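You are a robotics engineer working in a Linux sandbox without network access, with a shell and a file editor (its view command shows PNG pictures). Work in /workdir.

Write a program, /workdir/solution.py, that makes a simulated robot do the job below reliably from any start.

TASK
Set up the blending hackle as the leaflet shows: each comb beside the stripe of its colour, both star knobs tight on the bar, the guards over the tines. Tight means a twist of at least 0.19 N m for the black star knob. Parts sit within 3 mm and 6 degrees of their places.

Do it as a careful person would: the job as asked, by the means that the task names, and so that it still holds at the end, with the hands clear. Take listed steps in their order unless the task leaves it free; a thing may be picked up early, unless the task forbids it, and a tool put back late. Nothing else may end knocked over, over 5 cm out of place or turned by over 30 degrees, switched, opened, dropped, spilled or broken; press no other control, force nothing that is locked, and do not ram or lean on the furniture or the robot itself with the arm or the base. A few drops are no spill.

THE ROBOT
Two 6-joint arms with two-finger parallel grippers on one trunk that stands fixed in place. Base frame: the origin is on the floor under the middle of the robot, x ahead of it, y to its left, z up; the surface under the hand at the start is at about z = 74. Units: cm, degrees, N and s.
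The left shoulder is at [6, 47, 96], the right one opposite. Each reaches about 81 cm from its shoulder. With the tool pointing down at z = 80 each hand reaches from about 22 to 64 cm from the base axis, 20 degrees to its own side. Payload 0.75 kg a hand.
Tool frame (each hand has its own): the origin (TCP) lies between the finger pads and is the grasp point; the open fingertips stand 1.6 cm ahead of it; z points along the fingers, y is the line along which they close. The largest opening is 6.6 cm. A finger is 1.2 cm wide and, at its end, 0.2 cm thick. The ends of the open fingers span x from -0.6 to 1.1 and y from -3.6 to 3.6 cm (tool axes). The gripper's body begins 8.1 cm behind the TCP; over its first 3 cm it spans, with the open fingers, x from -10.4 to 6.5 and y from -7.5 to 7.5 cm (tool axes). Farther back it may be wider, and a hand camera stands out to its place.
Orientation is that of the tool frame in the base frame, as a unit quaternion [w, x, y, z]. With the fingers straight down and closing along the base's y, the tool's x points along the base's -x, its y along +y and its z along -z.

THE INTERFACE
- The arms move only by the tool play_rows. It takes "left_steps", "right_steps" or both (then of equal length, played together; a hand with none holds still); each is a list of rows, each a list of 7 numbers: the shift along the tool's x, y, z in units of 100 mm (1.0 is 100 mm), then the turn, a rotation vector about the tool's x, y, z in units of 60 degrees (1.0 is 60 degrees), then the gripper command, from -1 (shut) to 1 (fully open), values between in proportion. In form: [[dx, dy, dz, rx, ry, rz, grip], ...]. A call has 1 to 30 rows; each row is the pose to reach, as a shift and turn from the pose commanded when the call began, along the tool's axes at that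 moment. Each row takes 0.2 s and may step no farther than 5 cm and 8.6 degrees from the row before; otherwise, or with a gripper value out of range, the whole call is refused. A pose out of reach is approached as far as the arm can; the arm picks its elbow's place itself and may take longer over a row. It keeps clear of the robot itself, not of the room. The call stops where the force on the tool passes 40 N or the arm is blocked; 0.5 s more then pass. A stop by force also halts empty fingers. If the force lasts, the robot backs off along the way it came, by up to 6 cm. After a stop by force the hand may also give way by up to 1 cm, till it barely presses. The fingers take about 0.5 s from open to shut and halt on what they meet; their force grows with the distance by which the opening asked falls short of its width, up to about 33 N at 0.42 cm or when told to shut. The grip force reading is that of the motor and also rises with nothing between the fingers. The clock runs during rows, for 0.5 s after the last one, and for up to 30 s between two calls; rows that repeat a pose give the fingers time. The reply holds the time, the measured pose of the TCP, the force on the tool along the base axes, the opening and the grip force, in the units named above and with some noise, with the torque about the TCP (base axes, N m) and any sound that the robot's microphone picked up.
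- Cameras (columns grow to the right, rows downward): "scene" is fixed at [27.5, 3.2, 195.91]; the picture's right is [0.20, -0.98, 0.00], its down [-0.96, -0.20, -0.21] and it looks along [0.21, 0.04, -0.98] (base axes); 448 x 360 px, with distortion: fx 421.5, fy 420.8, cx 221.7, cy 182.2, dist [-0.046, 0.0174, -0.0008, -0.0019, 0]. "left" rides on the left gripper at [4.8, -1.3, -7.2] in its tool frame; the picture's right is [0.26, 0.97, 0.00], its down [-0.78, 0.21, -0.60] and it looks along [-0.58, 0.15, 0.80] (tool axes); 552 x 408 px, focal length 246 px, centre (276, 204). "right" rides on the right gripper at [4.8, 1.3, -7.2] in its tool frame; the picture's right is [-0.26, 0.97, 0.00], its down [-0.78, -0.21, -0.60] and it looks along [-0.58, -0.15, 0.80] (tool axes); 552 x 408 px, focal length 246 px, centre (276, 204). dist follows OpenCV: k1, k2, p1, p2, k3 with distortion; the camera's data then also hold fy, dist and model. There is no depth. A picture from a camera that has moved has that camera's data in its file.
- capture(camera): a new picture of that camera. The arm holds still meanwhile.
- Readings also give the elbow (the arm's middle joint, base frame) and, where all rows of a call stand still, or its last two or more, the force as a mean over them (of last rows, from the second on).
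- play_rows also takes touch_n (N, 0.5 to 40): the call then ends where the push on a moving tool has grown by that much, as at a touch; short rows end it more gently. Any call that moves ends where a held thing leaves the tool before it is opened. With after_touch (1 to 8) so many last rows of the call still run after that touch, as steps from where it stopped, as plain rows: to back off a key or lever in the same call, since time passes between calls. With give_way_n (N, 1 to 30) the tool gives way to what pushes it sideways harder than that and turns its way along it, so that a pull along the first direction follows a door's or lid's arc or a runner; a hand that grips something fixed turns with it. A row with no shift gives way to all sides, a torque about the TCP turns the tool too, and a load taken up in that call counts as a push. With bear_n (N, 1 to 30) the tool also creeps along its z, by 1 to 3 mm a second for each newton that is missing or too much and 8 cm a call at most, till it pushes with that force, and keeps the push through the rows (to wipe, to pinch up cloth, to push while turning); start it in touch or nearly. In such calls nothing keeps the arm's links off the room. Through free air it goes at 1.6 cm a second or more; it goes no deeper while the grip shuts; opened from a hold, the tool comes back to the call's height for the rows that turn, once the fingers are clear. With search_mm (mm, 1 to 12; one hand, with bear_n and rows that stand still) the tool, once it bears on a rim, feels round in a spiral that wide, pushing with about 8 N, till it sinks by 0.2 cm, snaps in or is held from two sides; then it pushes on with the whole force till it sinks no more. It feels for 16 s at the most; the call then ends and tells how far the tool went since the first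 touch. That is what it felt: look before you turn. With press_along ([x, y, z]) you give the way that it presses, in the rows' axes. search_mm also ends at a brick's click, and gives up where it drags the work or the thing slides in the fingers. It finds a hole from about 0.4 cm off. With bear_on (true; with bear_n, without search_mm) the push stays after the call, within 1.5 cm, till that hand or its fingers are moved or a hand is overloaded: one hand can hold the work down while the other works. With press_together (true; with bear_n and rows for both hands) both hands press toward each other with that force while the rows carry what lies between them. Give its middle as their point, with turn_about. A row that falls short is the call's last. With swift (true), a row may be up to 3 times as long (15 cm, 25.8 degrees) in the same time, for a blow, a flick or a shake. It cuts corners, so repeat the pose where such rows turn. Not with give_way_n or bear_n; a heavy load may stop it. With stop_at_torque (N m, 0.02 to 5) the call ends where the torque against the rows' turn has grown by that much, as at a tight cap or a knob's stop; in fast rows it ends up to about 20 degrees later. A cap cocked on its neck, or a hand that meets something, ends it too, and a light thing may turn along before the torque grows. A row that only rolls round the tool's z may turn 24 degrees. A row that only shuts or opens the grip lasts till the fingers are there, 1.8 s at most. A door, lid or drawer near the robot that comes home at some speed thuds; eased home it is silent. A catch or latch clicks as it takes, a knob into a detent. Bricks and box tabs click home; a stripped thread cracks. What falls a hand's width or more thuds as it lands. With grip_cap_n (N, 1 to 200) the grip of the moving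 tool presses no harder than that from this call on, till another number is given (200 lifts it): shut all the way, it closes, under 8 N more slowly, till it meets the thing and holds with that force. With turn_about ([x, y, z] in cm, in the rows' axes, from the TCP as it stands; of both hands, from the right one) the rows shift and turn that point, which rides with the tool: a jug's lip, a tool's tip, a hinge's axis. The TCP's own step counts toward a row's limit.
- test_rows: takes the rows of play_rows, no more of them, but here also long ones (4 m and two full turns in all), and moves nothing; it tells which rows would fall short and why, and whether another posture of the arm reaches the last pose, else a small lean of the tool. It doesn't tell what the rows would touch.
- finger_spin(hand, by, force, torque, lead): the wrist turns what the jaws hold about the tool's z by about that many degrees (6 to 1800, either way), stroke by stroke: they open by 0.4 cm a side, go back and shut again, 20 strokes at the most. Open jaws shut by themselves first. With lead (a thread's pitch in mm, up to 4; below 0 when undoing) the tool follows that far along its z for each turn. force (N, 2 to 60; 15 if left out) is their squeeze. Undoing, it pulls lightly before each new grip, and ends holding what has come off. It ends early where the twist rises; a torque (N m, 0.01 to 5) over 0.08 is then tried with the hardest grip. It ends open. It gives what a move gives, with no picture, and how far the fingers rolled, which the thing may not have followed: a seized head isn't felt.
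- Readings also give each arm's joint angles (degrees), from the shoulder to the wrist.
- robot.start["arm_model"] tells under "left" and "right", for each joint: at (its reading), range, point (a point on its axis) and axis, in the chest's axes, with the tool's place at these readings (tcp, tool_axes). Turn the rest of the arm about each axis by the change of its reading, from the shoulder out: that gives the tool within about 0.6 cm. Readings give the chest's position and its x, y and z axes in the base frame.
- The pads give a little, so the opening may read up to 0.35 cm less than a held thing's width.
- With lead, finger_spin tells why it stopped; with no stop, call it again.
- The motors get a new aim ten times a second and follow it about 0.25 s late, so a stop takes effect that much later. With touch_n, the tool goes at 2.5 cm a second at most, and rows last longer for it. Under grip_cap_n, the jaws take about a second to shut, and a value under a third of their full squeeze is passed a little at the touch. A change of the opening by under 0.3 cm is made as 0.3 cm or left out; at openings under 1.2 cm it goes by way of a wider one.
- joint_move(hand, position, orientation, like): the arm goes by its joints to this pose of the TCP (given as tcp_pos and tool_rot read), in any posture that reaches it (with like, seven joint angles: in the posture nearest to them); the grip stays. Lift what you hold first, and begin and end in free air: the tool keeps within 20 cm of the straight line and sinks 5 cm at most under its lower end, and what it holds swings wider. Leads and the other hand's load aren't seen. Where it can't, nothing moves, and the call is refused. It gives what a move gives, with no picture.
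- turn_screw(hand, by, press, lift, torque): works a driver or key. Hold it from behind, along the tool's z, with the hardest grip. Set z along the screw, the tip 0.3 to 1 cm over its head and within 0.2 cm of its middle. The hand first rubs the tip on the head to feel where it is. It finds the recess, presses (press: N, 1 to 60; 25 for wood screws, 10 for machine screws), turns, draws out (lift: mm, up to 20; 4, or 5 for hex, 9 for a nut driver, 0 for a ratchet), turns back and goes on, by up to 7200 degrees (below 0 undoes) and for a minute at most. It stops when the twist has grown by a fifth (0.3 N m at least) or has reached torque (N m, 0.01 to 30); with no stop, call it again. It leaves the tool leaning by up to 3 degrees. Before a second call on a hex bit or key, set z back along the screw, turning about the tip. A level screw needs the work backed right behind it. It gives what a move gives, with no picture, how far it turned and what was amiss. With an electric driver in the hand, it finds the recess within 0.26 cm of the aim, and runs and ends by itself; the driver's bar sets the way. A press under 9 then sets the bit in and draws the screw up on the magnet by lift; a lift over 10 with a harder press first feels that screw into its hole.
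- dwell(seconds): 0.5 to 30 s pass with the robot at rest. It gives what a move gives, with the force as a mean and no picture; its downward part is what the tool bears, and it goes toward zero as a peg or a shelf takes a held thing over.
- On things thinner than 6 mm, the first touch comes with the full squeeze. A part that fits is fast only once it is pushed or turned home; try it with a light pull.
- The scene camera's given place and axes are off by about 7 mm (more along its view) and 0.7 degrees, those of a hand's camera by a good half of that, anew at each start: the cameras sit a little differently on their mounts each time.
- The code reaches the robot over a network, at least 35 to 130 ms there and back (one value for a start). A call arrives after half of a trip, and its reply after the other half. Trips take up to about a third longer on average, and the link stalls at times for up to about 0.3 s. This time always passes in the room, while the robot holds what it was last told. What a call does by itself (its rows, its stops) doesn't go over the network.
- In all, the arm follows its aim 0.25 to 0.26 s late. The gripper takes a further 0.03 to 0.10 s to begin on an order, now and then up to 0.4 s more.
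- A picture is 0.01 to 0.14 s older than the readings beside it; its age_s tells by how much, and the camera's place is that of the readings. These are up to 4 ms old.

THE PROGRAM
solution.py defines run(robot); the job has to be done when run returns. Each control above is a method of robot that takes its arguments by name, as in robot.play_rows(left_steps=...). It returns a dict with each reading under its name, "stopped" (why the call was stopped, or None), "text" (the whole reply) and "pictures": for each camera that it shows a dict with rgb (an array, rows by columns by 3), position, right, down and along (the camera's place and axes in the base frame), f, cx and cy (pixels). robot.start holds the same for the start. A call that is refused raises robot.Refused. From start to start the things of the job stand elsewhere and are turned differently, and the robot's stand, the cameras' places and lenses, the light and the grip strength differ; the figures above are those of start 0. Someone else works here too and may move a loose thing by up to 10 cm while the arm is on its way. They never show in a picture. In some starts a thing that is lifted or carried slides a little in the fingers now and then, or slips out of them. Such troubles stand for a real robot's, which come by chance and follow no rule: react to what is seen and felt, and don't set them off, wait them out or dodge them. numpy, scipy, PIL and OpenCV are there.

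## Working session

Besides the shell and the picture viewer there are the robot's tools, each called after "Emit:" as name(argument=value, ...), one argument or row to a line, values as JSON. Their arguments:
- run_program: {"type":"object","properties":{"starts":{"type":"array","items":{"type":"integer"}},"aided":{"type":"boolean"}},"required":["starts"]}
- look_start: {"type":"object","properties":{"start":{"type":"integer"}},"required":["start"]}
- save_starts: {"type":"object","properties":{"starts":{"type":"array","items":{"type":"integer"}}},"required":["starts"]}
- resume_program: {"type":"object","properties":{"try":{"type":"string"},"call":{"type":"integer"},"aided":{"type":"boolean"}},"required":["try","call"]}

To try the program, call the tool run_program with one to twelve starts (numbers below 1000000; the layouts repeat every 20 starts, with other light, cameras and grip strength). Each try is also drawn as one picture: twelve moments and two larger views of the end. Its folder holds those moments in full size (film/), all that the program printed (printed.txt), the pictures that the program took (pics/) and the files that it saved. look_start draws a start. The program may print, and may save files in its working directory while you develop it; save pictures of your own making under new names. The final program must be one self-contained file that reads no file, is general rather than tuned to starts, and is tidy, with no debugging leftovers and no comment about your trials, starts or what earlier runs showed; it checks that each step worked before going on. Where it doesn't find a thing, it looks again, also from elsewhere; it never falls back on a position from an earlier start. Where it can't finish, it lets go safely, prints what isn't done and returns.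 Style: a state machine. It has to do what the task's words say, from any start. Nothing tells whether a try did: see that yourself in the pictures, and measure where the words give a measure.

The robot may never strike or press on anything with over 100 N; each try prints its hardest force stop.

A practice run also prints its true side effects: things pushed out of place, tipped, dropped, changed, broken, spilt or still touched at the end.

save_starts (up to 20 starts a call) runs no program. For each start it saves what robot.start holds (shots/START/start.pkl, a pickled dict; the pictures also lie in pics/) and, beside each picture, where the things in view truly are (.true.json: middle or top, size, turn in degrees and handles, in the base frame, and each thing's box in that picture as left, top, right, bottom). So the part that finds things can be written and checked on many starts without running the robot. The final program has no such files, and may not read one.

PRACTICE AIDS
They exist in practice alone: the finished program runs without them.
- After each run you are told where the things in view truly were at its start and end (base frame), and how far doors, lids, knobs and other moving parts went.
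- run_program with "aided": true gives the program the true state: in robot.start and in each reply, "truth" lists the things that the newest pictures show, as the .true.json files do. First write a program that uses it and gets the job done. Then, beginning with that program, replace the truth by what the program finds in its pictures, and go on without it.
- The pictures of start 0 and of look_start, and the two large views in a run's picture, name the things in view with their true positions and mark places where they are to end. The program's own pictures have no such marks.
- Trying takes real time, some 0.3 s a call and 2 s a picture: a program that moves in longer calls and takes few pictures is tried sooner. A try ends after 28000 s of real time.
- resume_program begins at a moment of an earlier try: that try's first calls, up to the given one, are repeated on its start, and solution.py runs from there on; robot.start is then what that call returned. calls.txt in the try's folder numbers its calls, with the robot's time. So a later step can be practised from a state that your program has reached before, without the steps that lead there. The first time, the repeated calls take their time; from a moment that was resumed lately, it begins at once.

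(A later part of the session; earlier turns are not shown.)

```bash
cd /workdir && cat src/60_tow.py src/70_hands.py
```

```text
# ------------------------------------------------------------------ planning the block's way

SAFE = 87.8  # a hand and what it holds clear everything above this height
LEAN, BAR_LEAN = 12.0, 22.0  # of the fingers; leaning away from the tines keeps them off these
STROKE = 38.0  # a knob is turned from this far before the block's axis to this far past it
BAR_GRIP, GUARD_GRIP = 10.6, 5.5  # how far from their middles these are held
RELAY = 10.8  # how far behind the block's middle the hands pass things to each other


class Tow:
    """Plans the pulls on the block's studs that bring it to where both arms can work on it.

    Level points and directions are complex numbers here."""

    STEP, SWING = 2.0, 29.0  # cm of a step; how far from the pulled stud the block pivots
    OUTLINE = np.r_[np.add.outer(np.linspace(-14.7, 14.7, 25), [5j, -5j]).ravel(),
                    np.add.outer(np.linspace(-5j, 5j, 9), [14.7, -14.7]).ravel()]

    def __init__(self, room, but=()):
        self.room, self.gap = room, room.open_ground([BLOCK, *but])

    @staticmethod
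    def overreach(arm, tips, z, heading, lean=LEAN):
        back, up = (HAND + TIPS[2, 3]) * np.array([np.sin(np.radians(lean)), np.cos(np.radians(lean))])
        return np.hypot(np.abs(tips - back * heading - complex(*arm.shoulder[:2])), z + up - arm.shoulder[2]) - 58.5

    def fault(self, centre, axis):
        """By how many cm the block misses a good place for the work."""
        left, right = self.room.arms
        axis = np.where(axis.imag < 0, -axis, axis)
        outline, relay = centre[:, None] + axis[:, None] * self.OUTLINE, centre - 1j * RELAY * axis
        faults = [self.room.edge + 1.2 - outline.real.min(1), 1.2 - self.gap(outline).min(1),
                  self.overreach(right, relay, TABLE, axis, 28),
                  self.overreach(left, relay + BAR_GRIP * axis, SAFE, -axis, BAR_LEAN),
                  self.overreach(right, relay - BAR_GRIP * axis, SAFE, axis, BAR_LEAN)]
        for side in (1, -1):
            row, stroke = centre + side * 1j * POCKET_Y * axis, np.exp(side * 1j * np.radians(STROKE))
            faults += [self.overreach(left, row + POCKET_X[0] * axis, BLOCK_TOP + 7, -axis, 30),
                       self.overreach(right, row - GUARD_GRIP * axis, SAFE + 1.5, axis),
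                       self.overreach(left, centre + STUD_X * axis, BLOCK_TOP + 4, -axis * stroke),
                       self.overreach(right, centre - STUD_X * axis, BLOCK_TOP + 4, axis * stroke)]
        return np.linalg.norm(np.maximum(faults, 0), axis=0)

    def plan(self):
        """The fault that the best series of pulls leaves, and its first pull: arm, stud, heading, length."""
        block, edge = self.room.block, self.room.edge
        centre, axis = np.array([complex(*block[:2, 3])]), np.array([complex(*block[:2, 0])])
        outline = centre + axis * self.OUTLINE
        least_gap, rear = min(self.gap(outline).min() - 0.25, 0.3), max(outline.real.max() + 0.3, edge + WORK_DEPTH)
        pulls = np.array(list(itertools.product((1, -1), (1, -1), range(0, 360, 15))))
        cost, first = np.zeros(1), np.zeros((1, 4))
        fault = self.fault(centre, axis)[0]
        best = 3 * fault, fault, None
        for depth in range(5 if fault > 0.9 else 0):
            node, pull = np.divmod(np.arange(len(centre) * len(pulls)), len(pulls))
            state, reached = (centre[node], axis[node], cost[node] + 1, first[node], pulls[pull]), []
            for length in self.STEP * np.arange(1, 9):
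                centre, axis, cost, first, pull = state
                side, end, heading = pull.T
                way, stud = np.exp(1j * np.radians(heading)), centre + end * STUD_X * axis
                radial = stud - (SHOULDER[0] + 1j * side * SHOULDER[1])
                outward = (way * radial.conj()).real / np.abs(radial)
                lean = 2.8 * np.maximum(np.abs(radial) + self.STEP * np.maximum(outward, 0) - 58.5, 0)
                axis = axis * np.exp(1j * end * self.STEP * (way / axis).imag / self.SWING)
                centre = stud + self.STEP * way - end * STUD_X * axis
                outline = centre[:, None] + axis[:, None] * self.OUTLINE
                gap = self.gap(outline).min(1)
                cost = cost + self.STEP * (0.05 + 0.008 * lean * np.abs(outward) + 0.3 * np.maximum(outward, 0)
                                           + 0.15 * np.maximum(1.5 - gap, 0))
                first = first if depth else np.c_[pull, np.full(len(pull), length)]
                fine = ((lean < 32) & (lean * np.abs(outward) < 23) & (outward < 0.7) & (gap > least_gap)
                        & (centre.real > edge + 4.5) & (outline.real.min(1) > max(edge - 7, 19))
                        & (outline.real.max(1) < rear))
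                state = [values[fine] for values in (centre, axis, cost, first, pull)]
                reached.append(state)
            centre, axis, cost, first, _ = (np.concatenate(values) for values in zip(*reached))
            if len(centre) == 0:
                break
            fault = self.fault(centre, axis)
            winner = (cost + 3 * fault).argmin()
            if cost[winner] + 3 * fault[winner] < best[0]:
                best = cost[winner] + 3 * fault[winner], fault[winner], first[winner]
            order = np.argsort(cost + 0.6 * fault)
            cells = np.c_[centre.real / 1.2, centre.imag / 1.2, np.angle(axis ** 2, deg=True) / 9][order].round()
            keep = order[np.sort(np.unique(cells, axis=0, return_index=True)[1])[:500]]
            centre, axis, cost, first = centre[keep], axis[keep], cost[keep], first[keep]
        return best[1:]


# ------------------------------------------------------------------ handling the parts

RETREAT = 4.5  # a hand looks at a part from this far before its grasp
CLOSE = (20, 14, *WIDE[1:])  # the reaches of a fit from that near
SLIDES = [TIPS @ shift(z=z) @ turn(y=angle) @ inverse(TIPS) for z in (0, 0.6) for angle in (0, 8, -8, 18, -18)]


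def lean_of(tool):
    return np.degrees(np.arctan2(-tool[2, 0], -tool[2, 2]))


def excess_lean(tool):
    return lean_of(tool) - np.clip(lean_of(tool), *LEANS)


class Hands(Room):
    """Moves the hands among the things; takes parts, carries them, fits them and sets them down."""

    def holders(self):
        return [arm for arm in self.arms if arm.part]

    def nearest_arm(self, pose):
        return min(self.arms, key=lambda arm: arm.distance(pose[:3, 3]))

    @staticmethod
    def lowest(arm, pose):
        """The height of the lowest point of the hand at this pose, with what it holds."""
        shapes = [*finger_screens(pose, arm.opening), (pose, [PALM])]
        if arm.part:
            shapes.append((pose @ arm.hold, arm.part.kind.bodies))
        return min(apply(place, body.corners)[:, 2].min() for place, bodies in shapes for body in bodies)

    def raised(self, arm, pose):
        for _ in range(2):
            pose = arm.nearest(shift(z=max(0, SAFE - self.lowest(arm, pose))) @ pose)
        return pose

    def travel(self, goals):
        """Leads the hands to their goals, high over all things. Two hands with one part go straight."""
        paths = {}
        for arm, goal in goals.items():
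            ends = [arm.solve(self.raised(arm, pose)) for pose in (arm.pose, goal)]
            way = np.linspace(*ends, 2 if len(self.holders()) == 2 else 8)
            paths[arm] = arm.route([*(self.raised(arm, arm.pose_at(angles)) for angles in way), goal],
                                   2.5 if arm.part else 3.5)
        drive(paths)

    @staticmethod
    def rise(arms, height):
        drive({arm: arm.route([arm.nearest(shift(z=height) @ arm.pose)], 1.2) for arm in arms})

    def park(self, *arms):
        away = [arm for arm in arms if apart(arm.pose, lookout(arm, 0)) > 2]
        if away:
            self.travel({arm: lookout(arm, 0) for arm in away})

    def make_way(self, arm):
        self.park(*(other for other in self.arms if other is not arm))

    def clearance(self, pose, opening, obstacles):
        """How far the hand keeps from the obstacles and from the wall at the table's right end."""
        shapes = [*finger_screens(pose, opening), (pose, [PALM, WRIST])]
        return min(min(body.distance(apply(inverse(place), obstacles)).min(),
                       apply(place, body.corners)[:, 1].min() - self.wall + 1)
                   for place, bodies in shapes for body in bodies)

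    def easiest(self, arm, poses, opening, but=(), tipping=20.0, burdens=0.0):
        """The number of the tool pose that suits best, or None. The hand may be tipped so far to reach it."""
        obstacles, costs = self.obstacles(but), []
        for wanted in poses:
            pose = arm.nearest(wanted)
            angles, tipped = arm.solve(pose), np.linalg.norm(difference(wanted, pose)[3:])
            pitch, spin = angles[4:]
            costs.append(np.inf)
            if in_range(angles) and tipped <= tipping and abs(spin) < 150:
                gap = min(self.clearance(shift(z=z) @ pose, opening, obstacles) for z in (0, 1.5, 3))
                costs[-1] = (tipped / 8 + abs(spin) / 90 + abs(spin - arm.angles[5]) / 300 + max(22 - pitch, 0) / 8
                             + 6 * max(0.7 - gap, 0))
        return int(np.argmin(np.add(costs, burdens))) if min(costs) < 12 else None

    def grasp_for(self, arm, part, grasps):
        """The best of the grasps; a hand that is before the part already likes to stay as it is.

        A toppled part has its own grasps, of which those are best that let it be stood up."""
        burdens = 0.0
        if toppled(part.pose):
            grasps = part.kind.righting_grasps(part.pose)
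            burdens = np.array([abs(excess_lean(grasp)) / 8 + (lean_of(grasp) ** 2 + lean_of(part.pose @ grasp) ** 2) / 2000
                                for grasp in grasps])
        poses = [part.pose @ grasp for grasp in grasps]
        if np.linalg.norm(arm.tips - part.pose[:3, 3]) < 2 * RETREAT:
            burdens = burdens + np.array([np.linalg.norm(difference(arm.pose, pose)[3:]) / 25 for pose in poses])
        best = self.easiest(arm, poses, part.kind.opening, [part], burdens=burdens)
        return None if best is None else grasps[best]

    def grasps_towards(self, arm, part, wish):
        """Grasps that can take the part, with about the lean that the hand needs to reach the wish, or None."""
        kind, leans = part.kind, range(8, 41, 4)
        needed = next((lean for lean in leans if any(arm.reaches(wish @ grasp) for grasp in kind.grasps(lean))), 40)
        for lean in sorted(leans, key=lambda lean: abs(lean - needed - 3)):
            if self.grasp_for(arm, part, kind.grasps(lean)) is not None:
                return kind.grasps(lean)
        return None

    def sight(self, arm, part):
        """The pose of a loose part as the hand before it sees it."""
        view, kind = arm.view(), part.kind
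        screens = self.screens([part])
        fit = kind.fit(view, part.pose, CLOSE, screens)
        if fit.share < 0.7:
            view.hide(screens)
            guesses = kind.search([view], part.pose[:2, 3] - 11, part.pose[:2, 3] + 11)[:3]
            fit = max([fit, *(kind.fit(view, guess, WIDE) for guess in guesses)], key=Fit.worth)
        if fit.share < 0.85 and kind.falls:
            near = fit.pose if fit.share > 0.3 else part.pose
            fit = max([fit, *(kind.fit(view, kind.lying(near, fall), WIDE, screens, 2)
                              for fall in [np.eye(4), *kind.falls])], key=Fit.worth)
        if fit.share < 0.55 or fit.count < 15:
            raise Trouble(f"the {kind.name} is not where it was")
        turned = difference(part.pose, fit.pose)[5]
        return fit.pose @ turn(z=wrap(turned, kind.symmetry) - turned)

    def take(self, part, choices):
        """Takes a loose part; choices tells for each hand that is to hold it the grasps to choose from."""
        kind, seen = part.kind, None
        for _ in range(4):
            grasps = {arm: self.grasp_for(arm, part, options) for arm, options in choices.items()}
            if any(grasp is None for grasp in grasps.values()):
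                raise (Rethink if seen else Trouble)(f"the fingers can't get at the {kind.name}")
            hovers = {arm: arm.nearest(part.pose @ grasp @ shift(z=-RETREAT)) for arm, grasp in grasps.items()}
            if seen and all(within(arm.pose, hover, 2, 25) for arm, hover in hovers.items()):
                break
            for arm in choices:
                arm.opening = max(kind.opening, 4.0)
            self.travel(hovers)
            seen = {arm: self.sight(arm, part) for arm in choices}
            before, part.pose = part.pose, next(iter(seen.values()))
            if toppled(before) != toppled(part.pose):
                raise Rethink(f"the {kind.name} lies otherwise than it seemed")
        else:
            raise Trouble(f"the {kind.name} does not stay in one place")
        grip(choices, kind.opening)
        drive({arm: arm.route([arm.nearest(shift(z=z) @ seen[arm] @ grasp) for z in (3, 0)], 1.2)
               for arm, grasp in grasps.items()})
        grip(choices, 0)
        if any(abs(arm.width - kind.width) > 0.35 for arm in choices):
            raise Trouble(f"the fingers did not get the {kind.name}")
        self.loose.remove(part)
        for arm in choices:
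            arm.part = part
            arm.hold = arm.taken = kind.squared(inverse(arm.pose) @ seen[arm])
        self.rise(choices, 3)
        for arm in choices:
            self.see_held(arm, arm.view())

    def see_held(self, arm, view):
        """Measures how the part lies in the fingers. Before its own colour it may show too few edges for that."""
        kind, screens = arm.part.kind, self.screens([arm.part])
        fit = max((fit_pose([view], kind.model, arm.pose @ arm.hold, kind.play, reaches, screens, arm.pose @ arm.taken)
                   for reaches in (WIDE[-3:], WIDE)), key=Fit.worth)
        if fit.share < 0.75:
            guesses = [arm.pose @ slide @ arm.hold for slide in SLIDES]
            guesses += [arm.pose @ arm.hold @ variant for variant in kind.variants[1:3]]
            slid = best_fit([view], kind.model, guesses, np.multiply(kind.play, [4, 1, 4, 1, 3, 1]), WIDE, screens)
            if slid.worth() > 1.3 * fit.worth() and slid.share > 0.7:
                fit, arm.taken = slid, inverse(arm.pose) @ slid.pose
        if abs(arm.width - kind.width) > 0.35 or fit.share < 0.5 and kind.tint(view, arm.pose @ arm.hold, screens) < -0.2:
            raise Trouble(f"the {kind.name} is not seen in the fingers")
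        if fit.share > 0.5:
            arm.hold = inverse(arm.pose) @ fit.pose

    def let_go(self):
        """Opens the hands that hold a part, lifts them off it and gives the part, which counts as loose."""
        arms = self.holders()
        part = arms[0].part
        part.pose = arms[0].pose @ arms[0].hold
        grip(arms, part.kind.opening)
        self.loose.append(part)
        for arm in arms:
            arm.part = None
        self.rise(arms, 3.5)
        return part

    def put_down(self, wish):
        """Stands the held part on free ground near the wish, as upright as the hand's lean allows."""
        def standing(arm, spot, height=0.0):
            tool = spot @ inverse(arm.hold)
            tool = tool @ TIPS @ turn(y=excess_lean(tool)) @ inverse(TIPS)
            return shift(z=TABLE + height - kind.bottom(tool @ arm.hold)) @ tool

        arms = self.holders()
        kind = arms[0].part.kind
        for spot in self.free_spots(kind, wish):
            ways = [spot @ turn(z=angle) for angle in kind.turns]
            best = self.easiest(arms[0], [standing(arms[0], way) for way in ways], kind.opening, tipping=1)
            if best is not None and all(arm.reaches(standing(arm, ways[best])) for arm in arms):
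                break
        else:
            raise Trouble(f"there is no room for the {kind.name}")
        self.travel({arm: arm.nearest(standing(arm, ways[best], 1.5)) for arm in arms})
        for arm in arms:
            self.see_held(arm, arm.view())
        drive({arm: arm.route([arm.nearest(standing(arm, ways[best], -0.15))], 0.6) for arm in arms}, free=False)
        self.let_go()

    def see_seat(self, view, seat):
        block = self.see_block(view)
        if block is None:
            raise Trouble("the block is not where it was")
        return block @ seat

    @staticmethod
    def foot(arm):
        """The point of the held part's underside that lies under the fingertips, in the tool's frame."""
        return apply(arm.hold, [*apply(inverse(arm.hold), TIPS[:3, 3])[:2], -arm.part.kind.height])

    def aim(self, seat):
        """Looks with each holding hand, and gives the pose that it would have with the part seated.

        A part in two hands pivots in their fingers, so there each hand keeps its lean and minds its own end,
        and what they disagree on lengthwise is shared."""
        goals, arms = {}, self.holders()
        for arm in arms:
            view = arm.view()
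            self.see_held(arm, view)
            place, foot = self.see_seat(view, seat), self.foot(arm)
            goal = place @ inverse(arm.hold if len(arms) == 1 else arm.taken)
            goals[arm] = shift(*apply(place @ inverse(arm.hold), foot) - apply(goal, foot)) @ goal
        misses = {arm: self.miss(arm, goal) @ place[:3, 0] for arm, goal in goals.items()}
        shared = np.mean(list(misses.values()))
        return {arm: shift(*(misses[arm] - shared) * place[:3, 0]) @ goal for arm, goal in goals.items()}

    def miss(self, arm, goal):
        return apply(arm.pose, self.foot(arm)) - apply(goal, self.foot(arm))

    def centre(self, goals):
        """Brings the held part right over its goal with the wrists alone, whose joints stick the least.

        Gives the goals straight under the poses that the hands then have."""
        for _ in range(5):
            steps = {arm: (-self.miss(arm, goal) * [1, 1, 0], difference(arm.pose, goal)[5]) for arm, goal in goals.items()}
            if all(np.linalg.norm(offset) < 0.045 and abs(spin) < 0.5 for offset, spin in steps.values()):
                break
            drive({arm: arm.route([arm.swung(self.foot(arm), offset) @ turn(z=spin)])
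                   for arm, (offset, spin) in steps.items()})
        return {arm: shift(z=-self.miss(arm, goal)[2]) @ arm.pose for arm, goal in goals.items()}

    def lower(self, seat, rim, rest=0.0, feel=False, twist=0.0):
        """Lowers the held part into its seat, from over the rim that it has to pass, to where it comes to rest.

        With feel, a hand that is left on the rim again feels round for the way in. Past the rim it is twisted so far."""
        def move(targets, heights, speed, **options):
            drive({arm: arm.route([arm.nearest(shift(z=z) @ target) for z in heights], speed)
                   for arm, target in targets.items()}, **options)

        def sinks(targets, depth, feeling):
            move(targets, [depth], 0.4, free=False)
            limit = max(min((rim + rest) / 2, rest + 0.45), depth + 0.35)
            for arm, goal in goals.items():
                if feeling and self.miss(arm, goal)[2] > limit:
                    arm.feel()
                    grip(goals, 0)
            return all(self.miss(arm, goal)[2] < limit for arm, goal in goals.items())

        self.travel({arm: self.raised(arm, self.block @ seat @ inverse(arm.hold)) for arm in self.holders()})
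        goals = self.aim(seat)
        move(goals, [max(min(self.miss(*goal)[2] for goal in goals.items()) - 1, rim + 1), rim + 1], 1.5)
        for attempt in range(6):
            for _ in range(5):
                goals = self.aim(seat)
                if all(np.linalg.norm(self.miss(*goal) - [0, 0, rim + 0.3]) < 0.3 for goal in goals.items()):
                    break
                move(goals, [rim + 0.3], 0.5)
            twisted = {arm: goal @ arm.hold @ turn(z=twist) @ inverse(arm.hold) for arm, goal in goals.items()}
            if sinks(self.centre(goals), max(rim - 0.6, rest - 0.2), feel and attempt > 1):
                if rim - 0.6 < rest - 0.2 or sinks(twisted, rest - 0.2, feel and attempt > 1):
                    return
            move(goals, [rim + 0.7], 0.6)
        raise Trouble(f"the {self.holders()[0].part.kind.name} does not go into its place")

    def vantage(self, arm, kind, place, screens, views):
        """A pose, high over all things and unlike those of the views, that shows a seat well from aslant."""
        foot, scores = apply(place, kind.middle), []
        for swing, back, side in itertools.product((0, 40, -40, 80, -80), (3, 10), (-7, 0, 7)):
            pose = flat(*foot, yaw_of(arm.pose @ DOWN) + swing) @ hand_pose((-back, side, 0), 0, 10)
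            pose = self.raised(arm, pose)
            if arm.reaches(pose):
                view = arm.outlook(pose)
                points = apply(place, kind.seated_model(apply(inverse(place), view.eye))[:, :3])
                fresh = all(np.linalg.norm(view.eye - other.eye) > 6 for other in views)
                aslant = unit(view.eye - foot)[2] < 0.93
                scores.append((view.shows(points, screens).sum() * fresh * aslant * (1 - abs(swing) / 200), pose))
        if not scores:
            raise Trouble(f"the {kind.name}'s place can't be looked at")
        return max(scores, key=lambda score: score[0])[1]

    def seated(self, kind, seat, views, arm=None, but=()):
        """The pose on the block of a part that sits in the seat, or None if two views show none.

        Views are taken as far as those at hand don't do, and added to them."""
        arm, denials = arm or self.nearest_arm(self.block @ seat), 0
        screens = self.screens([BLOCK, self.sitter(kind, seat), *but])
        for number in range(len(views) + 3):
            if number == len(views):
                self.make_way(arm)
                arm.opening = OPEN
                self.travel({arm: self.vantage(arm, kind, self.block @ seat, screens, views)})
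                views.append(arm.view())
                views[-1].block = self.see_seat(views[-1], np.eye(4))
            view = views[number]
            fit = kind.fit_seated(view, view.block @ seat, screens)
            if fit.expected >= 25 and unit(view.eye - apply(fit.pose, kind.middle))[2] < 0.95:
                if fit.share > 0.6:
                    return inverse(view.block) @ fit.pose
                denials += 1
            if denials >= 2 and number >= len(views) - 1:
                break
        return None
```

```bash
cd /workdir && cat src/90_job.py; cat dev/hooks.py
```

```text
# ------------------------------------------------------------------ the job

TIGHT, FIRM = 0.21, 0.3  # N m: the least twist that a knob may be left with, and what it is turned to if the grip allows
KNOB_RIM, KNOB_REST = STUD_TOP - BAR_HEIGHT, 0.6  # over its seat: on top of the stud, and on the thread's start
GUARD_TWIST = 2.0  # this wedges a guard level between the ends of its row of tines
EASY_REACH = 57.0  # this far from its shoulder a hand still reaches the table upright
SETBACKS, MOST_STEPS = 14, 160


class State(enum.Enum):
    CALIBRATE, SURVEY, CHOOSE, STAGE, TOW, COMB, BAR, KNOB, TIGHTEN, GUARD, INSPECT, RECOVER, FINISH, END = range(14)


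STEPS = {BLUE_COMB: State.COMB, RED_COMB: State.COMB, BAR: State.BAR, KNOB: State.KNOB, GUARD: State.GUARD}


class Job(Hands):
    """The state machine. Each state has a method of its name, which checks its work and gives the next state."""

    def __init__(self, robot):
        super().__init__(robot)
        self.robot = robot
        self.kind = None  # of the part that is next by the leaflet
        self.slack = []  # the knobs that are on their studs and not tight yet
        self.towed_to = None
        self.pulls = self.setbacks = 0

    def run(self):
        state = State.CALIBRATE
        for count in itertools.count():
            state = self.step(state if count < MOST_STEPS else State.FINISH)
            if state is State.END:
                break

    def step(self, state):
        try:
            return getattr(self, state.name.lower())()
        except (Trouble, self.robot.Refused) as trouble:
            print(f"{state.name.lower()}: {trouble}")
            self.setbacks += 1
            if state is State.FINISH:
                return State.END
            if self.setbacks >= SETBACKS:
                return State.FINISH
            return State.CHOOSE if isinstance(trouble, Rethink) else State.RECOVER

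    def calibrate(self):
        for arm in self.arms:
            if not arm.find_fingers(self.robot.start["pictures"][arm.name]):
                arm.go(lookout(arm, 0), straight=False)
                arm.find_fingers(self.robot.capture(camera=arm.name)["pictures"][arm.name])
        return State.SURVEY

    def survey(self):
        self.park(*self.arms)
        for arm in self.arms:
            arm.opening = OPEN
        views = self.look_round()
        if self.kind:
            self.review([BLUE_COMB, RED_COMB] if self.kind is RED_COMB else [self.kind])
        self.take_stock(views)
        return State.CHOOSE

    def review(self, kinds):
        """Looks anew which seats of these kinds are taken."""
        views = []
        for kind in kinds:
            for seat in SEATS[kind]:
                known, pose = self.sitter(kind, seat), self.seated(kind, seat, views, but=self.loose)
                if known and pose is None:
                    self.fitted.remove(known)
                    self.slack = [knob for knob in self.slack if knob is not known]
                elif pose is not None and not known:
                    self.fitted.append(Part(kind, seat))
                    self.slack += self.fitted[-1:] * (kind is KNOB)

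    def choose(self):
        self.kind = KNOB if self.slack else next((kind for kind in SEATS if self.empty_seats(kind)), None)
        if self.kind is None:
            return State.INSPECT
        if self.parts(KNOB) and not self.knob_at_hand() and not self.slack and (self.kind is KNOB or self.setbacks < 2):
            return State.STAGE
        if self.towed_to is None or not within(self.block, self.towed_to, 4, 10):
            return State.TOW
        if self.slack:
            return State.TIGHTEN
        if not self.parts(self.kind):
            raise Trouble(f"no {self.kind.name} is to be seen")
        return STEPS[self.kind]

    def parts(self, kind):
        return [part for part in self.loose if part.kind is kind]

    # -- the block

    def tow(self):
        """One step towards having the block where both arms reach all of its places."""
        fault, pull = Tow(self).plan()
        for bar in self.parts(BAR):
            if self.pulls < 10 and Tow(self, [bar]).plan()[0] < fault - 0.5:
                self.pulls += 1
                return self.pass_on(self.nearest_arm(bar.pose), bar, flat(self.edge + 20, self.wall + 8, TABLE, 0))
        if pull is None or self.pulls >= 14:
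            self.towed_to = self.block
            return State.CHOOSE
        self.pulls += 1
        self.pull(*pull)
        return State.TOW

    def pull(self, side, end, heading, length):
        """Drags the block by a stud, with the fingers closing along the way."""
        arm, way = self.left if side > 0 else self.right, turn(z=heading)[:3, 0]
        handle = shift(end * STUD_X, 0, 1.25 + BAR_HEIGHT * (not self.empty_seats(BAR)))
        point = (self.block @ handle)[:3, 3]
        bearing = arm.bearing(point)
        facing = bearing + wrap(heading + 90 - bearing, 180)
        # A nearly straight arm feels its own friction as a large force, so the hand leans till the elbow is bent.
        most = 42 - 16 * abs(np.cos(np.radians(heading - bearing)))
        lean = next((lean for lean in range(0, 44, 2) if min(
            arm.solve(hand_pose(point + step, facing, lean, bearing))[2] for step in (0, length * way))
            > (55 if lean < most else 36)), 44)
        lift = 0.012 * lean * abs(np.cos(np.radians(heading - bearing)))

        def grasp(block):
            return hand_pose((block @ handle)[:3, 3] + [0, 0, lift], facing, lean, bearing) @ shift(z=0.85)

        self.make_way(arm)
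        arm.opening = 4.0
        self.travel({arm: arm.nearest(grasp(self.block) @ shift(z=-6))})
        before = self.block
        start = grasp(self.see_seat(arm.view(), np.eye(4)))
        if not within(before, self.block, 1.5, 4):
            return
        grip([arm], 2.2)
        arm.go(start @ shift(z=-2.5), start, speed=1.0)
        grip([arm], 0)
        force, origin, stops = np.zeros(3), arm.tips, 0
        for step in range(int(length / 2) + 6):
            gone = (arm.tips - origin) @ way
            if gone > length - 0.6 or arm.width < 0.3 or stops > 2:
                break
            goal = arm.nearest(shift(*way * min(gone + min(0.7 + 0.5 * step, 2), length)) @ start)
            stops += not arm.go(goal, speed=0.8, free=False, push=np.r_[force[:2], 7], may_stop=True)
            force = arm.push()
        arm.go(arm.pose, free=False)
        grip([arm], 2.4)
        self.block = shift(*(arm.tips - origin)[:2]) @ self.block
        self.calibration.add("block", self.block)
        arm.opening = 4.0
        arm.go(arm.nearest(arm.pose @ shift(z=-3)), speed=1.5)
        self.travel({arm: lookout(arm, 3)})
        self.see_seat(arm.view(), np.eye(4))

    # -- the parts

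    def relay(self, kind):
        """The place behind the block where the hands pass a part to each other."""
        along = self.block @ turn(z=0 if self.block[1, 0] > 0 else 180)
        return along @ shift(0, -RELAY, TABLE - BLOCK_TOP + kind.height)

    def pass_on(self, arm, part, wish):
        """Moves a part to free ground near the wish."""
        grasps = self.grasps_towards(arm, part, wish)
        if grasps is None:
            raise Trouble(f"the fingers can't get at the {part.kind.name}")
        self.make_way(arm)
        self.take(part, {arm: grasps})
        self.put_down(wish)
        return State.CHOOSE

    def knob_arm(self):
        """The hand that is to fit the next knob. Each serves the stud on its side, the left one first."""
        seats = self.empty_seats(KNOB)
        return self.left if len(seats) > 1 else self.nearest_arm(self.block @ seats[0])

    def knob_at_hand(self):
        arm, knob = self.knob_arm(), self.next_part(KNOB)
        return (arm.distance(knob.pose[:3, 3]) < EASY_REACH and arm.side * knob.pose[1, 3] > 22 and not toppled(knob.pose)
                and self.grasp_for(arm, knob, KNOB.grasps(LEAN)) is not None)

    def stage(self):
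        """One step towards having the next knob upright beside the hand that is to fit it.

        That is done early, since the hands pass it to each other where the block and its tines will be."""
        arm, knob = self.knob_arm(), self.next_part(KNOB)
        beside = flat(self.edge + 8, 52 * arm.side, TABLE + KNOB.height, 0)
        if self.grasps_towards(arm, knob, beside):
            return self.pass_on(arm, knob, beside)
        between = flat(self.edge + 5, 0, TABLE + KNOB.height, 0) if self.towed_to is None else self.relay(KNOB)
        return self.pass_on(self.right if arm is self.left else self.left, knob, shift(y=2 * arm.side) @ between)

    def turned_for(self, arm, seat):
        """The seat, turned the way that suits the hand that holds its part."""
        ways = [seat @ turn(z=angle) for angle in arm.part.kind.turns]
        best = self.easiest(arm, [self.block @ way @ inverse(arm.hold) for way in ways], 0)
        if best is None:
            raise Trouble(f"the {arm.part.kind.name}'s place is out of reach")
        return ways[best]

    def confirm(self, arm, seat):
        """Lets go of the held part and looks whether it sits in its seat. Then it counts as fitted."""
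        part = self.let_go()
        if self.seated(part.kind, seat, [], arm, [part]) is None:
            raise Trouble(f"the {part.kind.name} does not sit in its place")
        self.loose.remove(part)
        self.fitted.append(part)
        part.pose = seat

    def next_part(self, kind):
        """The loose part to take next: one that lies on the block, or else the one nearest to the hand it is for."""
        arms = [self.knob_arm()] if kind is KNOB else self.arms
        return min(self.parts(kind), key=lambda part: min(arm.distance(part.pose[:3, 3]) for arm in arms)
                   - 100 * (kind.bottom(part.pose) > BLOCK_TOP - POCKET_DEPTH - 0.3))

    def comb(self):
        comb = self.next_part(self.kind)
        arm = self.nearest_arm(comb.pose)
        seat = max(self.empty_seats(self.kind), key=lambda seat: arm.distance((self.block @ seat)[:3, 3]))
        lean = next((lean for lean in range(4, 44, 2) if any(
            arm.reaches(self.block @ seat @ shift(z=2.5) @ grasp) for grasp in self.kind.grasps(lean))), 44) + 2
        self.make_way(arm)
        self.take(comb, {arm: self.kind.grasps(lean)})
        seat = self.turned_for(arm, seat)
        self.lower(seat, POCKET_DEPTH)
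        self.confirm(arm, seat)
        return State.CHOOSE

    def bar(self):
        bar = self.next_part(BAR)
        bar.pose = bar.pose @ turn(z=0 if bar.pose[1, 0] > 0 else 180)
        choices = {self.right: BAR.grasps(BAR_LEAN, -BAR_GRIP)[:1], self.left: BAR.grasps(BAR_LEAN, -BAR_GRIP)[1:]}
        if any(self.easiest(arm, [bar.pose @ grasps[0]], BAR.opening, [bar], 1) is None for arm, grasps in choices.items()):
            return self.pass_on(self.nearest_arm(bar.pose), bar, self.relay(BAR))
        self.take(bar, choices)
        seat = SEATS[BAR][0] @ turn(z=0 if self.block[1, 0] > 0 else 180)
        self.lower(seat, STUD_TOP, feel=True)
        self.confirm(self.right, seat)
        return State.CHOOSE

    def knob(self):
        arm, knob = self.knob_arm(), self.next_part(KNOB)
        seat = max(self.empty_seats(KNOB), key=lambda seat: arm.side * (self.block @ seat)[1, 3])
        self.make_way(arm)
        self.take(knob, {arm: KNOB.grasps(LEAN)})
        held = seat @ turn(z=180 * (seat[0, 3] > 0) + yaw_of(KNOB.grasps(LEAN)[0] @ arm.hold))
        self.lower(held, KNOB_RIM, KNOB_REST, feel=True)
        self.stroke(arm, arm.pose @ arm.hold @ turn(z=-STROKE) @ inverse(arm.hold), KNOB_REST)
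        self.slack.append(knob)
        self.fitted.append(knob)
        knob.pose, arm.part = seat @ shift(z=KNOB_REST), None
        return State.TIGHTEN

    @staticmethod
    def stroke(arm, goal, height):
        """Turns the knob in the fingers. While it is high on its thread they press it down, lest it be lifted off."""
        arm.go(goal, speed=1.2 if height < 0.12 else 3.5, free=False, push=np.array([0, 0, -4.0 * (height > 0.3)]),
               may_stop=True, stop_at_torque=FIRM + 0.03)

    def tighten(self):
        """Turns a knob down its stud, stroke by stroke, till the wrist feels the twist that it is to have."""
        knob = self.slack[0]
        seat = flat(*knob.pose[:2, 3], SEATS[KNOB][0][2, 3], 180 * (knob.pose[0, 3] > 0))
        place, height = self.block @ seat, knob.pose[2, 3] - seat[2, 3]
        arm, twists = self.nearest_arm(place), []

        def grasp(angle):
            return arm.nearest(place @ shift(z=height) @ turn(z=angle) @ KNOB.grasps(LEAN)[0])

        if arm.opening > 0:
            self.make_way(arm)
            arm.opening = KNOB.opening
            self.travel({arm: arm.nearest(shift(z=3) @ grasp(0))})
            place = self.see_seat(arm.view(), seat)
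            arm.go(grasp(0), speed=1.0)
        for _ in range(50):
            grip([arm], KNOB.width + 0.9)
            arm.go(grasp(STROKE))
            view = arm.view()
            place = self.see_seat(view, seat)
            fit = KNOB.fit_seated(view, place @ shift(z=height), self.screens([knob]))
            if fit.share < 0.45:
                raise Trouble("the knob is not on its stud")
            height = difference(place, fit.pose)[2]
            knob.pose = seat @ shift(z=height)
            for _ in range(3):
                if not within(arm.pose, grasp(STROKE), 0.3, 5):
                    arm.go(grasp(STROKE))
            grip([arm], 0)
            self.stroke(arm, grasp(-STROKE), height)
            if height < 0.2:
                twists.append(arm.twist())
                if twists[-1] >= FIRM or np.greater(twists, TIGHT).sum() >= 4:
                    self.slack.remove(knob)
                    break
        grip([arm], KNOB.width + 0.9)
        arm.go(grasp(0))
        self.rise([arm], 3)
        if knob in self.slack:
            raise Trouble("the knob does not get tight")
        return State.CHOOSE

    def guard(self):
        guard = self.next_part(GUARD)
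        arm = self.nearest_arm(guard.pose)
        seat = max(self.empty_seats(GUARD), key=lambda seat: (self.block @ seat)[0, 3])
        self.make_way(arm)
        self.take(guard, {arm: GUARD.grasps(LEAN, -GUARD_GRIP)})
        seat = self.turned_for(arm, seat)
        self.lower(seat, GUARD_HEIGHT - GUARD_ROOF, 0.1, twist=GUARD_TWIST)
        self.confirm(arm, seat)
        return State.CHOOSE

    # -- the end

    def inspect(self):
        """Looks over all seats once more. A guard that has come off is put on again."""
        self.kind = GUARD
        self.review(SEATS)
        return State.SURVEY if [kind for kind in SEATS if self.empty_seats(kind)] == [GUARD] else State.FINISH

    def recover(self):
        """Sets down what is held and gets the hands clear, so that the table can be looked over anew."""
        for arm in self.arms:
            arm.resume()
        if self.holders():
            part = self.holders()[0].part
            try:
                self.put_down(level(part.pose))
            except Trouble:
                self.let_go()
        for arm in self.arms:
            if arm.opening == 0:
                grip([arm], arm.width + 1.4)
        return State.SURVEY

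    def finish(self):
        self.recover()
        self.park(*self.arms)
        left = [f"{len(self.empty_seats(kind))} x {kind.name} not fitted" for kind in SEATS if self.empty_seats(kind)]
        left += ["a knob is not tight"] * bool(self.slack)
        print("Not done: " + ", ".join(left) if left else "The hackle is set up.")
        return State.END


def run(robot):
    Job(robot).run()

# ---- dev hooks
import pickle as _pickle, time as _time, traceback as _tb, sys as _sys, copyreg as _cr
np.set_printoptions(linewidth=220, suppress=True, precision=2)
_logf = None
_T0 = _time.time()
VIEWS = []; FITS = []
STOP = globals().get('STOP')
def LOG(*a):
    global _logf
    if _logf is None: _logf = open(globals().get('LOGNAME', 'log.txt'), 'w')
    print(*a, file=_logf, flush=True)
class Recorder:
    def __init__(s, robot):
        s._r = robot; s.start = robot.start; s.Refused = robot.Refused; s.n = 0
        s._f = open('replies.pkl', 'wb') if getattr(robot, 'replay', False) is not True else None
        s._dump(('start', {}, dict(robot.start)))
    def _dump(s, x):
        if s._f: _pickle.dump(x, s._f); s._f.flush()
    def __getattr__(s, k):
        def call(**kw):
            try: rep = getattr(s._r, k)(**kw)
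            except s.Refused as e:
                s._dump((k, kw, str(e))); LOG('REFUSED', k, e); raise
            s.n += 1; s._dump((k, kw, dict(rep)))
            if k not in ('play_rows', 'capture') or rep.get('stopped'): LOG('#%d' % s.n, 'STOP', k, {a: b for a, b in kw.items() if 'steps' not in a}, rep['text'].split('\n')[0][:300])
            if 'sound' in rep['text'] or 'heard' in rep['text']: LOG('#%d' % s.n, 'SOUND', [l for l in rep['text'].split('\n') if 'sound' in l or 'heard' in l])
            return rep
        return call
_drive, _view, _grip, _fit = drive, Arm.view, grip, fit_pose
def drive(paths, free=True, **o):
    r = _drive(paths, free, **o)
    for s, path in paths.items():
        want = s.pose_at(path[-1])
        LOG('    #%d t%.0f' % (s.robot.n, s.reply['clock']), s.name[0], 'rows', len(path), 'tip', s.tips, 'miss', s.tips - (want @ TIPS)[:3, 3], 'lean %.0f' % (180 - tilt_of(s.pose)), 'w', s.width, 'F', s.reply[s.name + '_contact_force'], '' if free else 'push %s twist %.2f' % (s.push(), s.twist()))
    return r
def _view2(s, picture=None):
    v = _view(s, picture); v.n = s.robot.n; v.width = s.width
    if getattr(s.robot._r, 'replay', False) is True: VIEWS.append(v)
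    if 'JOB' in globals() and globals().get('VIEWFILE', s.robot._f):
        import zlib
        fr = _sys._getframe(1); chain = []; loc = {}
        while fr:
            chain.append(fr.f_code.co_name)
            for k in ('seat', 'rim', 'rest'):
                if k in fr.f_locals: loc.setdefault(k, fr.f_locals[k])
            for k in ('part', 'knob'):
                if isinstance(fr.f_locals.get(k), Part): loc.setdefault('part', id(fr.f_locals[k]))
            fr = fr.f_back
        with open(globals().get('VIEWFILE', 'views.pkl'), 'ab') as f: _pickle.dump((v.n, s.name, [c for c in chain if c not in ('outer', '<dictcomp>')][:4], loc, zlib.compress(_pickle.dumps(_state(JOB)))), f)
    return v
def fit_pose(views, model, pose, sigma, reaches=(6, 4, 3, 2, 1.5), screens=(), prior=None, contrast=5.0):
    f = _fit(views, model, pose, sigma, reaches, screens, prior, contrast); f.views, f.model, f.screens, f.guess = views, model, screens, pose
    return f
def grip(arms, opening):
    _grip(arms, opening)
    for s in arms: LOG('    #%d grip' % s.robot.n, s.name[0], '%.1f' % opening, '->', s.width, s.reply[s.name + '_grip_force'])
Arm.view = _view2
def _P(p): return '%s yaw %.0f tilt %.0f' % (p[:3, 3], yaw_of(p), tilt_of(p))
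def _watch(cls, name, tell):
    """logs a method's local variables when it ends"""
    inner = getattr(cls, name)
    def outer(*a, **k):
        got = {}
        def prof(fr, ev, arg):
            if ev == 'return' and fr.f_code is inner.__code__: got.update(fr.f_locals)
        def tr(fr, ev, arg):
            if fr.f_code is inner.__code__:
                fr.f_trace_lines = False
                def loc(fr, ev, arg):
                    if ev == 'return': got.update(fr.f_locals)
                    return loc
                _sys.settrace(lambda *x: None); return loc
        old = _sys.gettrace(); _sys.settrace(tr); r = None
        try:
            r = inner(*a, **k); return r
        finally:
            _sys.settrace(old)
            try:
                L = type('L', (), got); f = got.get('fit'); v = got.get('view')
                if f is not None and v is not None and VIEWS: FITS.append((name, v, f))
                LOG('  ' + name, '#%d%s' % (v.n, v.arm.name[0]) if v is not None else '', 'share %.2f n %d' % (f.share, f.count) if f is not None else '', tell(L, r))
            except Exception as e: LOG('  ' + name, 'log failed', repr(e))
    setattr(cls, name, outer)
_watch(Room, 'see_block', lambda L, r: 'NONE' if r is None else '%s surprise %.0f resid %s' % (_P(L.self.block), L.self.calibration.surprise, difference(L.self.block, L.seen)))
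_watch(Room, 'see_tray', lambda L, r: _P(L.fit.pose) + ' surprise %.0f' % getattr(L.self.calibration, 'surprise', -1))
_watch(Room, 'spot', lambda L, r: L.kind.name + ' edge %.1f ' % L.self.edge + ''.join('\n      %s %.2f %d' % (_P(f.pose), f.share, f.count) for f in L.fits) + '\n      -> %d' % len(r))
_watch(Hands, 'sight', lambda L, r: '%s %s off %s' % (L.kind.name, _P(L.fit.pose), difference(L.part.pose, L.fit.pose)))
_watch(Hands, 'see_held', lambda L, r: '%s moved %s' % (L.kind.name, difference(L.arm.taken, L.arm.hold)))
_watch(Hands, 'aim', lambda L, r: 'MISS %s' % (' '.join(str(L.self.miss(*x)) for x in r.items()) + (' split %.2f' % np.ptp(list(L.misses.values()))) * (len(r) > 1) if r else None))
_watch(Hands, 'centre', lambda L, r: 'CENTRE %d %s' % (L._, ' '.join(str(L.self.miss(*x)) for x in L.goals.items())))
_watch(Hands, 'lower', lambda L, r: 'LOWER %s attempt %d %s' % (L.self.holders()[0].part.kind.name, L.attempt, ' '.join(str(L.self.miss(*x)) for x in L.goals.items())))
_watch(Hands, 'seated', lambda L, r: 'CONFIRM %s %s denials %d views %d %s' % (L.kind.name, r is not None, L.denials, len(L.views), difference(L.fit.guess, L.fit.pose)))
_watch(KnobKind, 'fit_seated', lambda L, r: 'KNOB %.2f %d z %.2f' % (r.share, r.count, r.pose[2, 3] - 80.6))
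_watch(Job, 'tighten', lambda L, r: 'TIGHT %s' % np.array(L.twists))
_watch(Arm, 'feel', lambda L, r: 'FEEL %s %s' % (L.self.tips, L.self.reply['text'].split('\n')[-1][:300]))
_watch(Job, 'pull', lambda L, r: 'PULL %s lean %d gone %.1f' % (np.array([L.side, L.end, L.heading, L.length]), L.lean, getattr(L, 'gone', -1)))
_watch(Tow, 'plan', lambda L, r: 'fault %.1f %s' % r)
for _n, _t in globals().get('WATCH', {}).items(): _watch(*_n, _t)
_step = Job.step
class _Pick(_pickle.Pickler):
    def persistent_id(s, o):
        if isinstance(o, Recorder): return 'robot'
        if isinstance(o, Kind): return o.name
        if isinstance(o, type) and o.__name__ in ('Job', 'Arm', 'Part', 'Calibration'): return 'class ' + o.__name__
def _state(j):
    """plain data of a job"""
    parts = {id(p): p for p in j.loose + j.fitted + [a.part for a in j.arms if a.part]}
    def enc(o):
        if isinstance(o, Part): return ('part', id(o))
        if isinstance(o, Kind): return ('kind', o.name)
        if isinstance(o, list): return [enc(x) for x in o]
        return o
    d = lambda o, skip: {k: enc(v) for k, v in vars(o).items() if k not in skip}
    return dict(job=d(j, ('arms', 'left', 'right', 'robot', 'calibration')), arms=[d(a, ('robot', 'reply')) for a in j.arms],
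                cal=d(j.calibration, ('arms',)), parts={k: d(p, ()) for k, p in parts.items()})
def _restore(j, st):
    kinds = {k.name: k for k in SEATS}; parts = {k: Part.__new__(Part) for k in st['parts']}
    def dec(o):
        if isinstance(o, tuple) and len(o) == 2 and isinstance(o[0], str) and o[0] == 'part': return parts[o[1]]
        if isinstance(o, tuple) and len(o) == 2 and isinstance(o[0], str) and o[0] == 'kind': return kinds[o[1]]
        if isinstance(o, list): return [dec(x) for x in o]
        return o
    for o, d in [(j, st['job']), (j.calibration, st['cal']), *zip(j.arms, st['arms']), *((parts[k], d) for k, d in st['parts'].items())]:
        vars(o).update({k: dec(v) for k, v in d.items()})
    return parts
def _step2(s, state):
    LOG('=== %s #%d t%.0f real %.0f' % (state.name, s.robot.n, max(a.reply['clock'] for a in s.arms), _time.time() - _T0))
    if s.robot._f and state is not State.CHOOSE:
        with open('states.pkl', 'ab') as f: _pickle.dump((s.robot.n, state.name, _state(s)), f)
    if STOP and STOP(s, state): return State.END
    return _step(s, state)
Job.step = _step2
_print = print
def print(*a, **k):
    if 'file' not in k: LOG('!!!', *a)
    _print(*a, **k)
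def run(robot):
    global JOB
    r = Recorder(robot)
    try:
        JOB = Job(r)
        if 'RESUME' in globals():
            import base64
            n, name, st = _pickle.loads(base64.b64decode(RESUME)); _restore(JOB, st); r.n = n; state = State[name]
            while state is not State.END: state = JOB.step(state)
        else: JOB.run()
    except Exception as e:
        if type(e).__name__ == 'EndOfReplay': raise
        LOG(_tb.format_exc()); print('EXC', repr(e))
    LOG('real time %.0f' % (_time.time() - _T0))
```

```bash
cd /workdir && cat dev/sum.sh dev/lg.sh dev/g.py; ./dev/sum.sh '024_*'
```

```text
#!/bin/bash
# sum.sh 'glob' [from state regex] : the main events of runs
for d in /workdir/runs/$1; do echo "#### $(basename $d)"; grep -E "^===|!!!|STOP|SOUND|EXC|Error|TIGHT " $d/log.txt | grep -v "CHOOSE\|stop_at_torque" | sed 's/  */ /g; s/\[ /[/g; s/ t[0-9]* real.*//; s/=== /|/; s/|COMB #/c/; s/|TOW #/t/' | cut -c1-110 | head -${2:-60} | tr '\n' ' ' | sed 's/|CALIBRATE #0 |SURVEY #0 //'; echo; done
#!/bin/bash
# lg.sh run from to : log lines between two call numbers
awk -v a=$2 -v b=$3 '{ if (match($0,/#[0-9]+/)) n=substr($0,RSTART+1,RLENGTH-1)+0; if (n>=a && n<=b) print }' /workdir/runs/$1/log.txt | sed 's/  */ /g; s/\[ /[/g; s/ \]/]/g' | cut -c1-${4:-170}
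"""from g import * : the present sources and the dev tools"""
import sys; sys.path.insert(0,'/workdir/dev')
from play import *; from tools import *
g=fresh(); globals().update({k:v for k,v in g.items() if k not in('print','run') and not k.startswith('__')})
def runs(pat): return sorted((d.split('/')[-1] for p in pat.split(',') for d in glob.glob('/workdir/runs/'+p)),key=lambda d:(d[:3],int(d.split('start')[1])))
def D(v,items,scale=2,crop=None,gamma=.8): return draw(g,v,items,scale=scale,crop=crop,gamma=gamma)
GREEN,REDC,CYAN=(0,255,0),(255,0,0),(0,255,255)
def rep_iter(run):
    f=open(f'/workdir/runs/{run}/replies.pkl','rb'); n=-1
    while True:
        try: k,kw,rep=pickle.load(f)
        except Exception: break
        if isinstance(rep,str): continue
        n+=1; yield n,k,kw,rep
#### 024_start0
|STAGE #16 |STAGE #29 t43 t63 t79 t101 t115 c115 c142 c163 c187  lower log failed AttributeError("type object 'L' has no attribute 'attempt'") !!! comb: the blue comb is not seen in the fingers |RECOVER #196 |SURVEY #201 c225 c245 c272 c297 c321 !!! comb: the red comb does not go into its place |RECOVER #388 |SURVEY #390 c415 !!! comb: the red comb is not where it was |RECOVER #417 |SURVEY #417 !!! choose: no red comb is to be seen |RECOVER #442 
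#### 024_start10
|STAGE #16 !!! stage: the knob lies otherwise than it seemed |STAGE #19 |STAGE #32 t46 t64 t82 t102 t116 c116 c169 c193 c217 c236 c260 c303 c324 |BAR #344 |BAR #357 |KNOB #387 |TIGHTEN #404  tighten #557l share 0.90 n 101 TIGHT [0.03 0.05 0.01 0.02 0.05 0.18 0.38] |KNOB #563 |TIGHTEN #601  tighten #767r share 0.74 n 79 TIGHT [0.04 0.02 0.05 0.02 0.24 0.04 0.29 0.03 0.39] |GUARD #774 |GUARD #804 |INSPECT #826 |FINISH #836 !!! The hackle is set up. 
#### 024_start11
|STAGE #16 |STAGE #30 !!! stage: something is in the left hand's way |RECOVER #32 |SURVEY #32 |STAGE #59 !!! stage: something is in the left hand's way |RECOVER #61 |SURVEY #61 t88 t104 t124 c124 c149 c170 c201 c225 c247 c271 c292 |BAR #319 |BAR #333 |STAGE #363 !!! stage: the knob is not where it was |RECOVER #366 |SURVEY #366 |STAGE #392 !!! stage: the knob is not where it was |RECOVER #394 
#### 024_start13
|STAGE #16 |STAGE #30 t44 t64 #77 STOP play_rows {} clock: 150.3 #81 STOP play_rows {} clock: 156.6 t87 #98 STOP play_rows {} clock: 183.8 #103 STOP play_rows {} clock: 191.4 t111 #122 STOP play_rows {} clock: 221.5 #127 STOP play_rows {} clock: 229.2 t135 #146 STOP play_rows {} clock: 259.1 #150 STOP play_rows {} clock: 265.8 t159 #170 STOP play_rows {} clock: 297.4 #174 STOP play_rows {} clock: 304.1 #179 STOP play_rows {} clock: 311.0 !!! tow: the left arm was stopped: stopped in row 1 (left hand): the arm was blocked; the commanded pose is no |RECOVER #179 |SURVEY #180 t203 #215 STOP play_rows {} clock: 379.9 #220 STOP play_rows {} clock: 387.6 t228 #239 STOP play_rows {} clock: 417.3 #244 STOP play_rows {} clock: 424.8 t251 #262 STOP play_rows {} clock: 452.6 #267 STOP play_rows {} clock: 460.3 t274 #285 STOP play_rows {} clock: 488.3 #290 STOP play_rows {} clock: 495.9 t297 #308 STOP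 play_rows {} clock: 523.1 #313 STOP play_rows {} clock: 530.8 t320 t335 #346 STOP play_rows {} clock: 587.7 #350 STOP play_rows {} clock: 594.2 #354 STOP play_rows {} clock: 600.7 t359 #369 STOP play_rows {} clock: 623.3 #373 STOP play_rows {} clock: 629.9 #377 STOP play_rows {} clock: 636.3 t382 c382 c407 c433 !!! comb: the blue comb is not seen in the fingers |RECOVER #444 |SURVEY #449 c470 !!! comb: the blue comb does not sit in its place |RECOVER #507 |SURVEY #507 c528 
#### 024_start2
|STAGE #16 |STAGE #29 t43 t63 #78 STOP play_rows {} clock: 153.4 t83 t99 t114 t127 t139 t152 t166 t180 c180 c208 c234 c255 c292 c316 c349 c372 |BAR #391 |BAR #405 |KNOB #442 |TIGHTEN #464  tighten #713l share 0.95 n 99 TIGHT [0.02 0.02 0.01 0.01 0.11 0. 0.07 0.06 0.15 0.02 0.1 0.06 0.12 0.09 0.12  !!! tighten: the knob does not get tight |RECOVER #718 |SURVEY #718 |TIGHTEN #739  tighten #915l share 0.90 n 94 TIGHT [0.09 0.11 0.09 0.06 0.08 0.1 0.09 0.09 0.06 0.15 0.05 0.1 0.18 0.13 0.26 |KNOB #921 |TIGHTEN #937  tighten #1178r share 0.72 n 79 TIGHT [0.11 0.06 0.08 0.06 0.08 0.02 0.07 0.1 0.21 0.21 0.06 0.08 0.08 0.09 0. 
#### 024_start3
|STAGE #16 |STAGE #30 t44 t60 #73 STOP play_rows {} clock: 152.4 t78 t92 c92 !!! comb: the fingers can't get at the blue comb |RECOVER #93 |SURVEY #93 c116 !!! comb: the fingers can't get at the blue comb |RECOVER #117 |SURVEY #117 c140 !!! comb: the fingers can't get at the blue comb |RECOVER #141 |SURVEY #141 c164 !!! comb: the fingers can't get at the blue comb |RECOVER #165 
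#### 024_start4
|STAGE #16 |STAGE #30 t44 t58 t78 t97 c97 c129 c152 c173 c193 c212 c236 c256 |BAR #275 |BAR #288 |KNOB #315 |TIGHTEN #333  tighten #489l share 0.86 n 88 TIGHT [0.04 0. 0.01 0.06 0.01 0.16 0.29 0.02 0.34] |KNOB #495 !!! knob: the knob lies otherwise than it seemed |STAGE #498 !!! stage: there is no room for the knob |RECOVER #505 |SURVEY #507 |STAGE #528 |STAGE #541 !!! stage: the knob lies otherwise than it seemed |KNOB #543 |TIGHTEN #581  tighten #851r share 0.57 n 62 TIGHT [0.05 0.09 0.02 0.07 0.06 0.09 0.06 0.03 0.29 0.06 0.24 0.03 0.2 0.02 0.0 !!! tighten: the knob does not get tight |RECOVER #858 
#### 024_start6
|STAGE #16 !!! stage: the fingers did not get the knob |RECOVER #22 |SURVEY #23 |STAGE #48 |STAGE #60 t74 t91 t113 c113 c139 c165 c190 c214 c234 c279 c303 |BAR #347 |BAR #360 |KNOB #402 |TIGHTEN #420  tighten #613l share 0.93 n 97 TIGHT [0.01 0.06 0. 0.05 0.07 0.17 0.11 0.05 0.05 0.03 0.08 0.04 0.04 0.03 0.06 !!! tighten: something is in the left hand's way |RECOVER #618 |SURVEY #618 !!! survey: something is in the left hand's way |RECOVER #619 |SURVEY #619 |TIGHTEN #639  tighten #671l share 0.90 n 94 TIGHT [0.06 0.05 0.03 0.1 0.08 0.36] |KNOB #677 |TIGHTEN #698  tighten #899r share 0.71 n 67 TIGHT [0.03 0.07 0.06 0.08 0.22 0.18 0.13 0.11 0.15 0.01 0.07 0.25 0.1 0.28 0.1 |GUARD #906 |GUARD #926 |INSPECT #947 |FINISH #959 !!! The hackle is set up. 
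#### 024_start7
|STAGE #16 !!! stage: the knob is not where it was |RECOVER #19 |SURVEY #19 |STAGE #44 |STAGE #57 t71 t85 t101 t121 t139 c139 c164 c185 c217 c242 c270 c294 c324 |BAR #348 !!! bar: there is no room for the bar |RECOVER #356 |SURVEY #361 |BAR #382 |BAR #396 #438 STOP play_rows {'bear_n': 8, 'search_mm': 4, 'press_along': [0.388834072898501, 0.0050883835214076125, 0. |KNOB #445 |TIGHTEN #463  tighten #611l share 0.96 n 102 TIGHT [0.02 0.02 0. 0.02 0.08 0.32] |KNOB #617 |TIGHTEN #654  tighten #925r share 0.73 n 83 TIGHT [0.02 0.03 0.09 0. 0.04 0.07 0.02 0.08 0.08 0.23 0.08 0.1 0.19 0.12 0.1 0 !!! tighten: the knob does not get tight |RECOVER #930 |SURVEY #930 |TIGHTEN #949  tighten #975r share 0.65 n 75 TIGHT [0.09 0.2 0.11 0.32] |GUARD #982 |GUARD #1004 |INSPECT #1036 |FINISH #1047 !!! The hackle is set up. 
```

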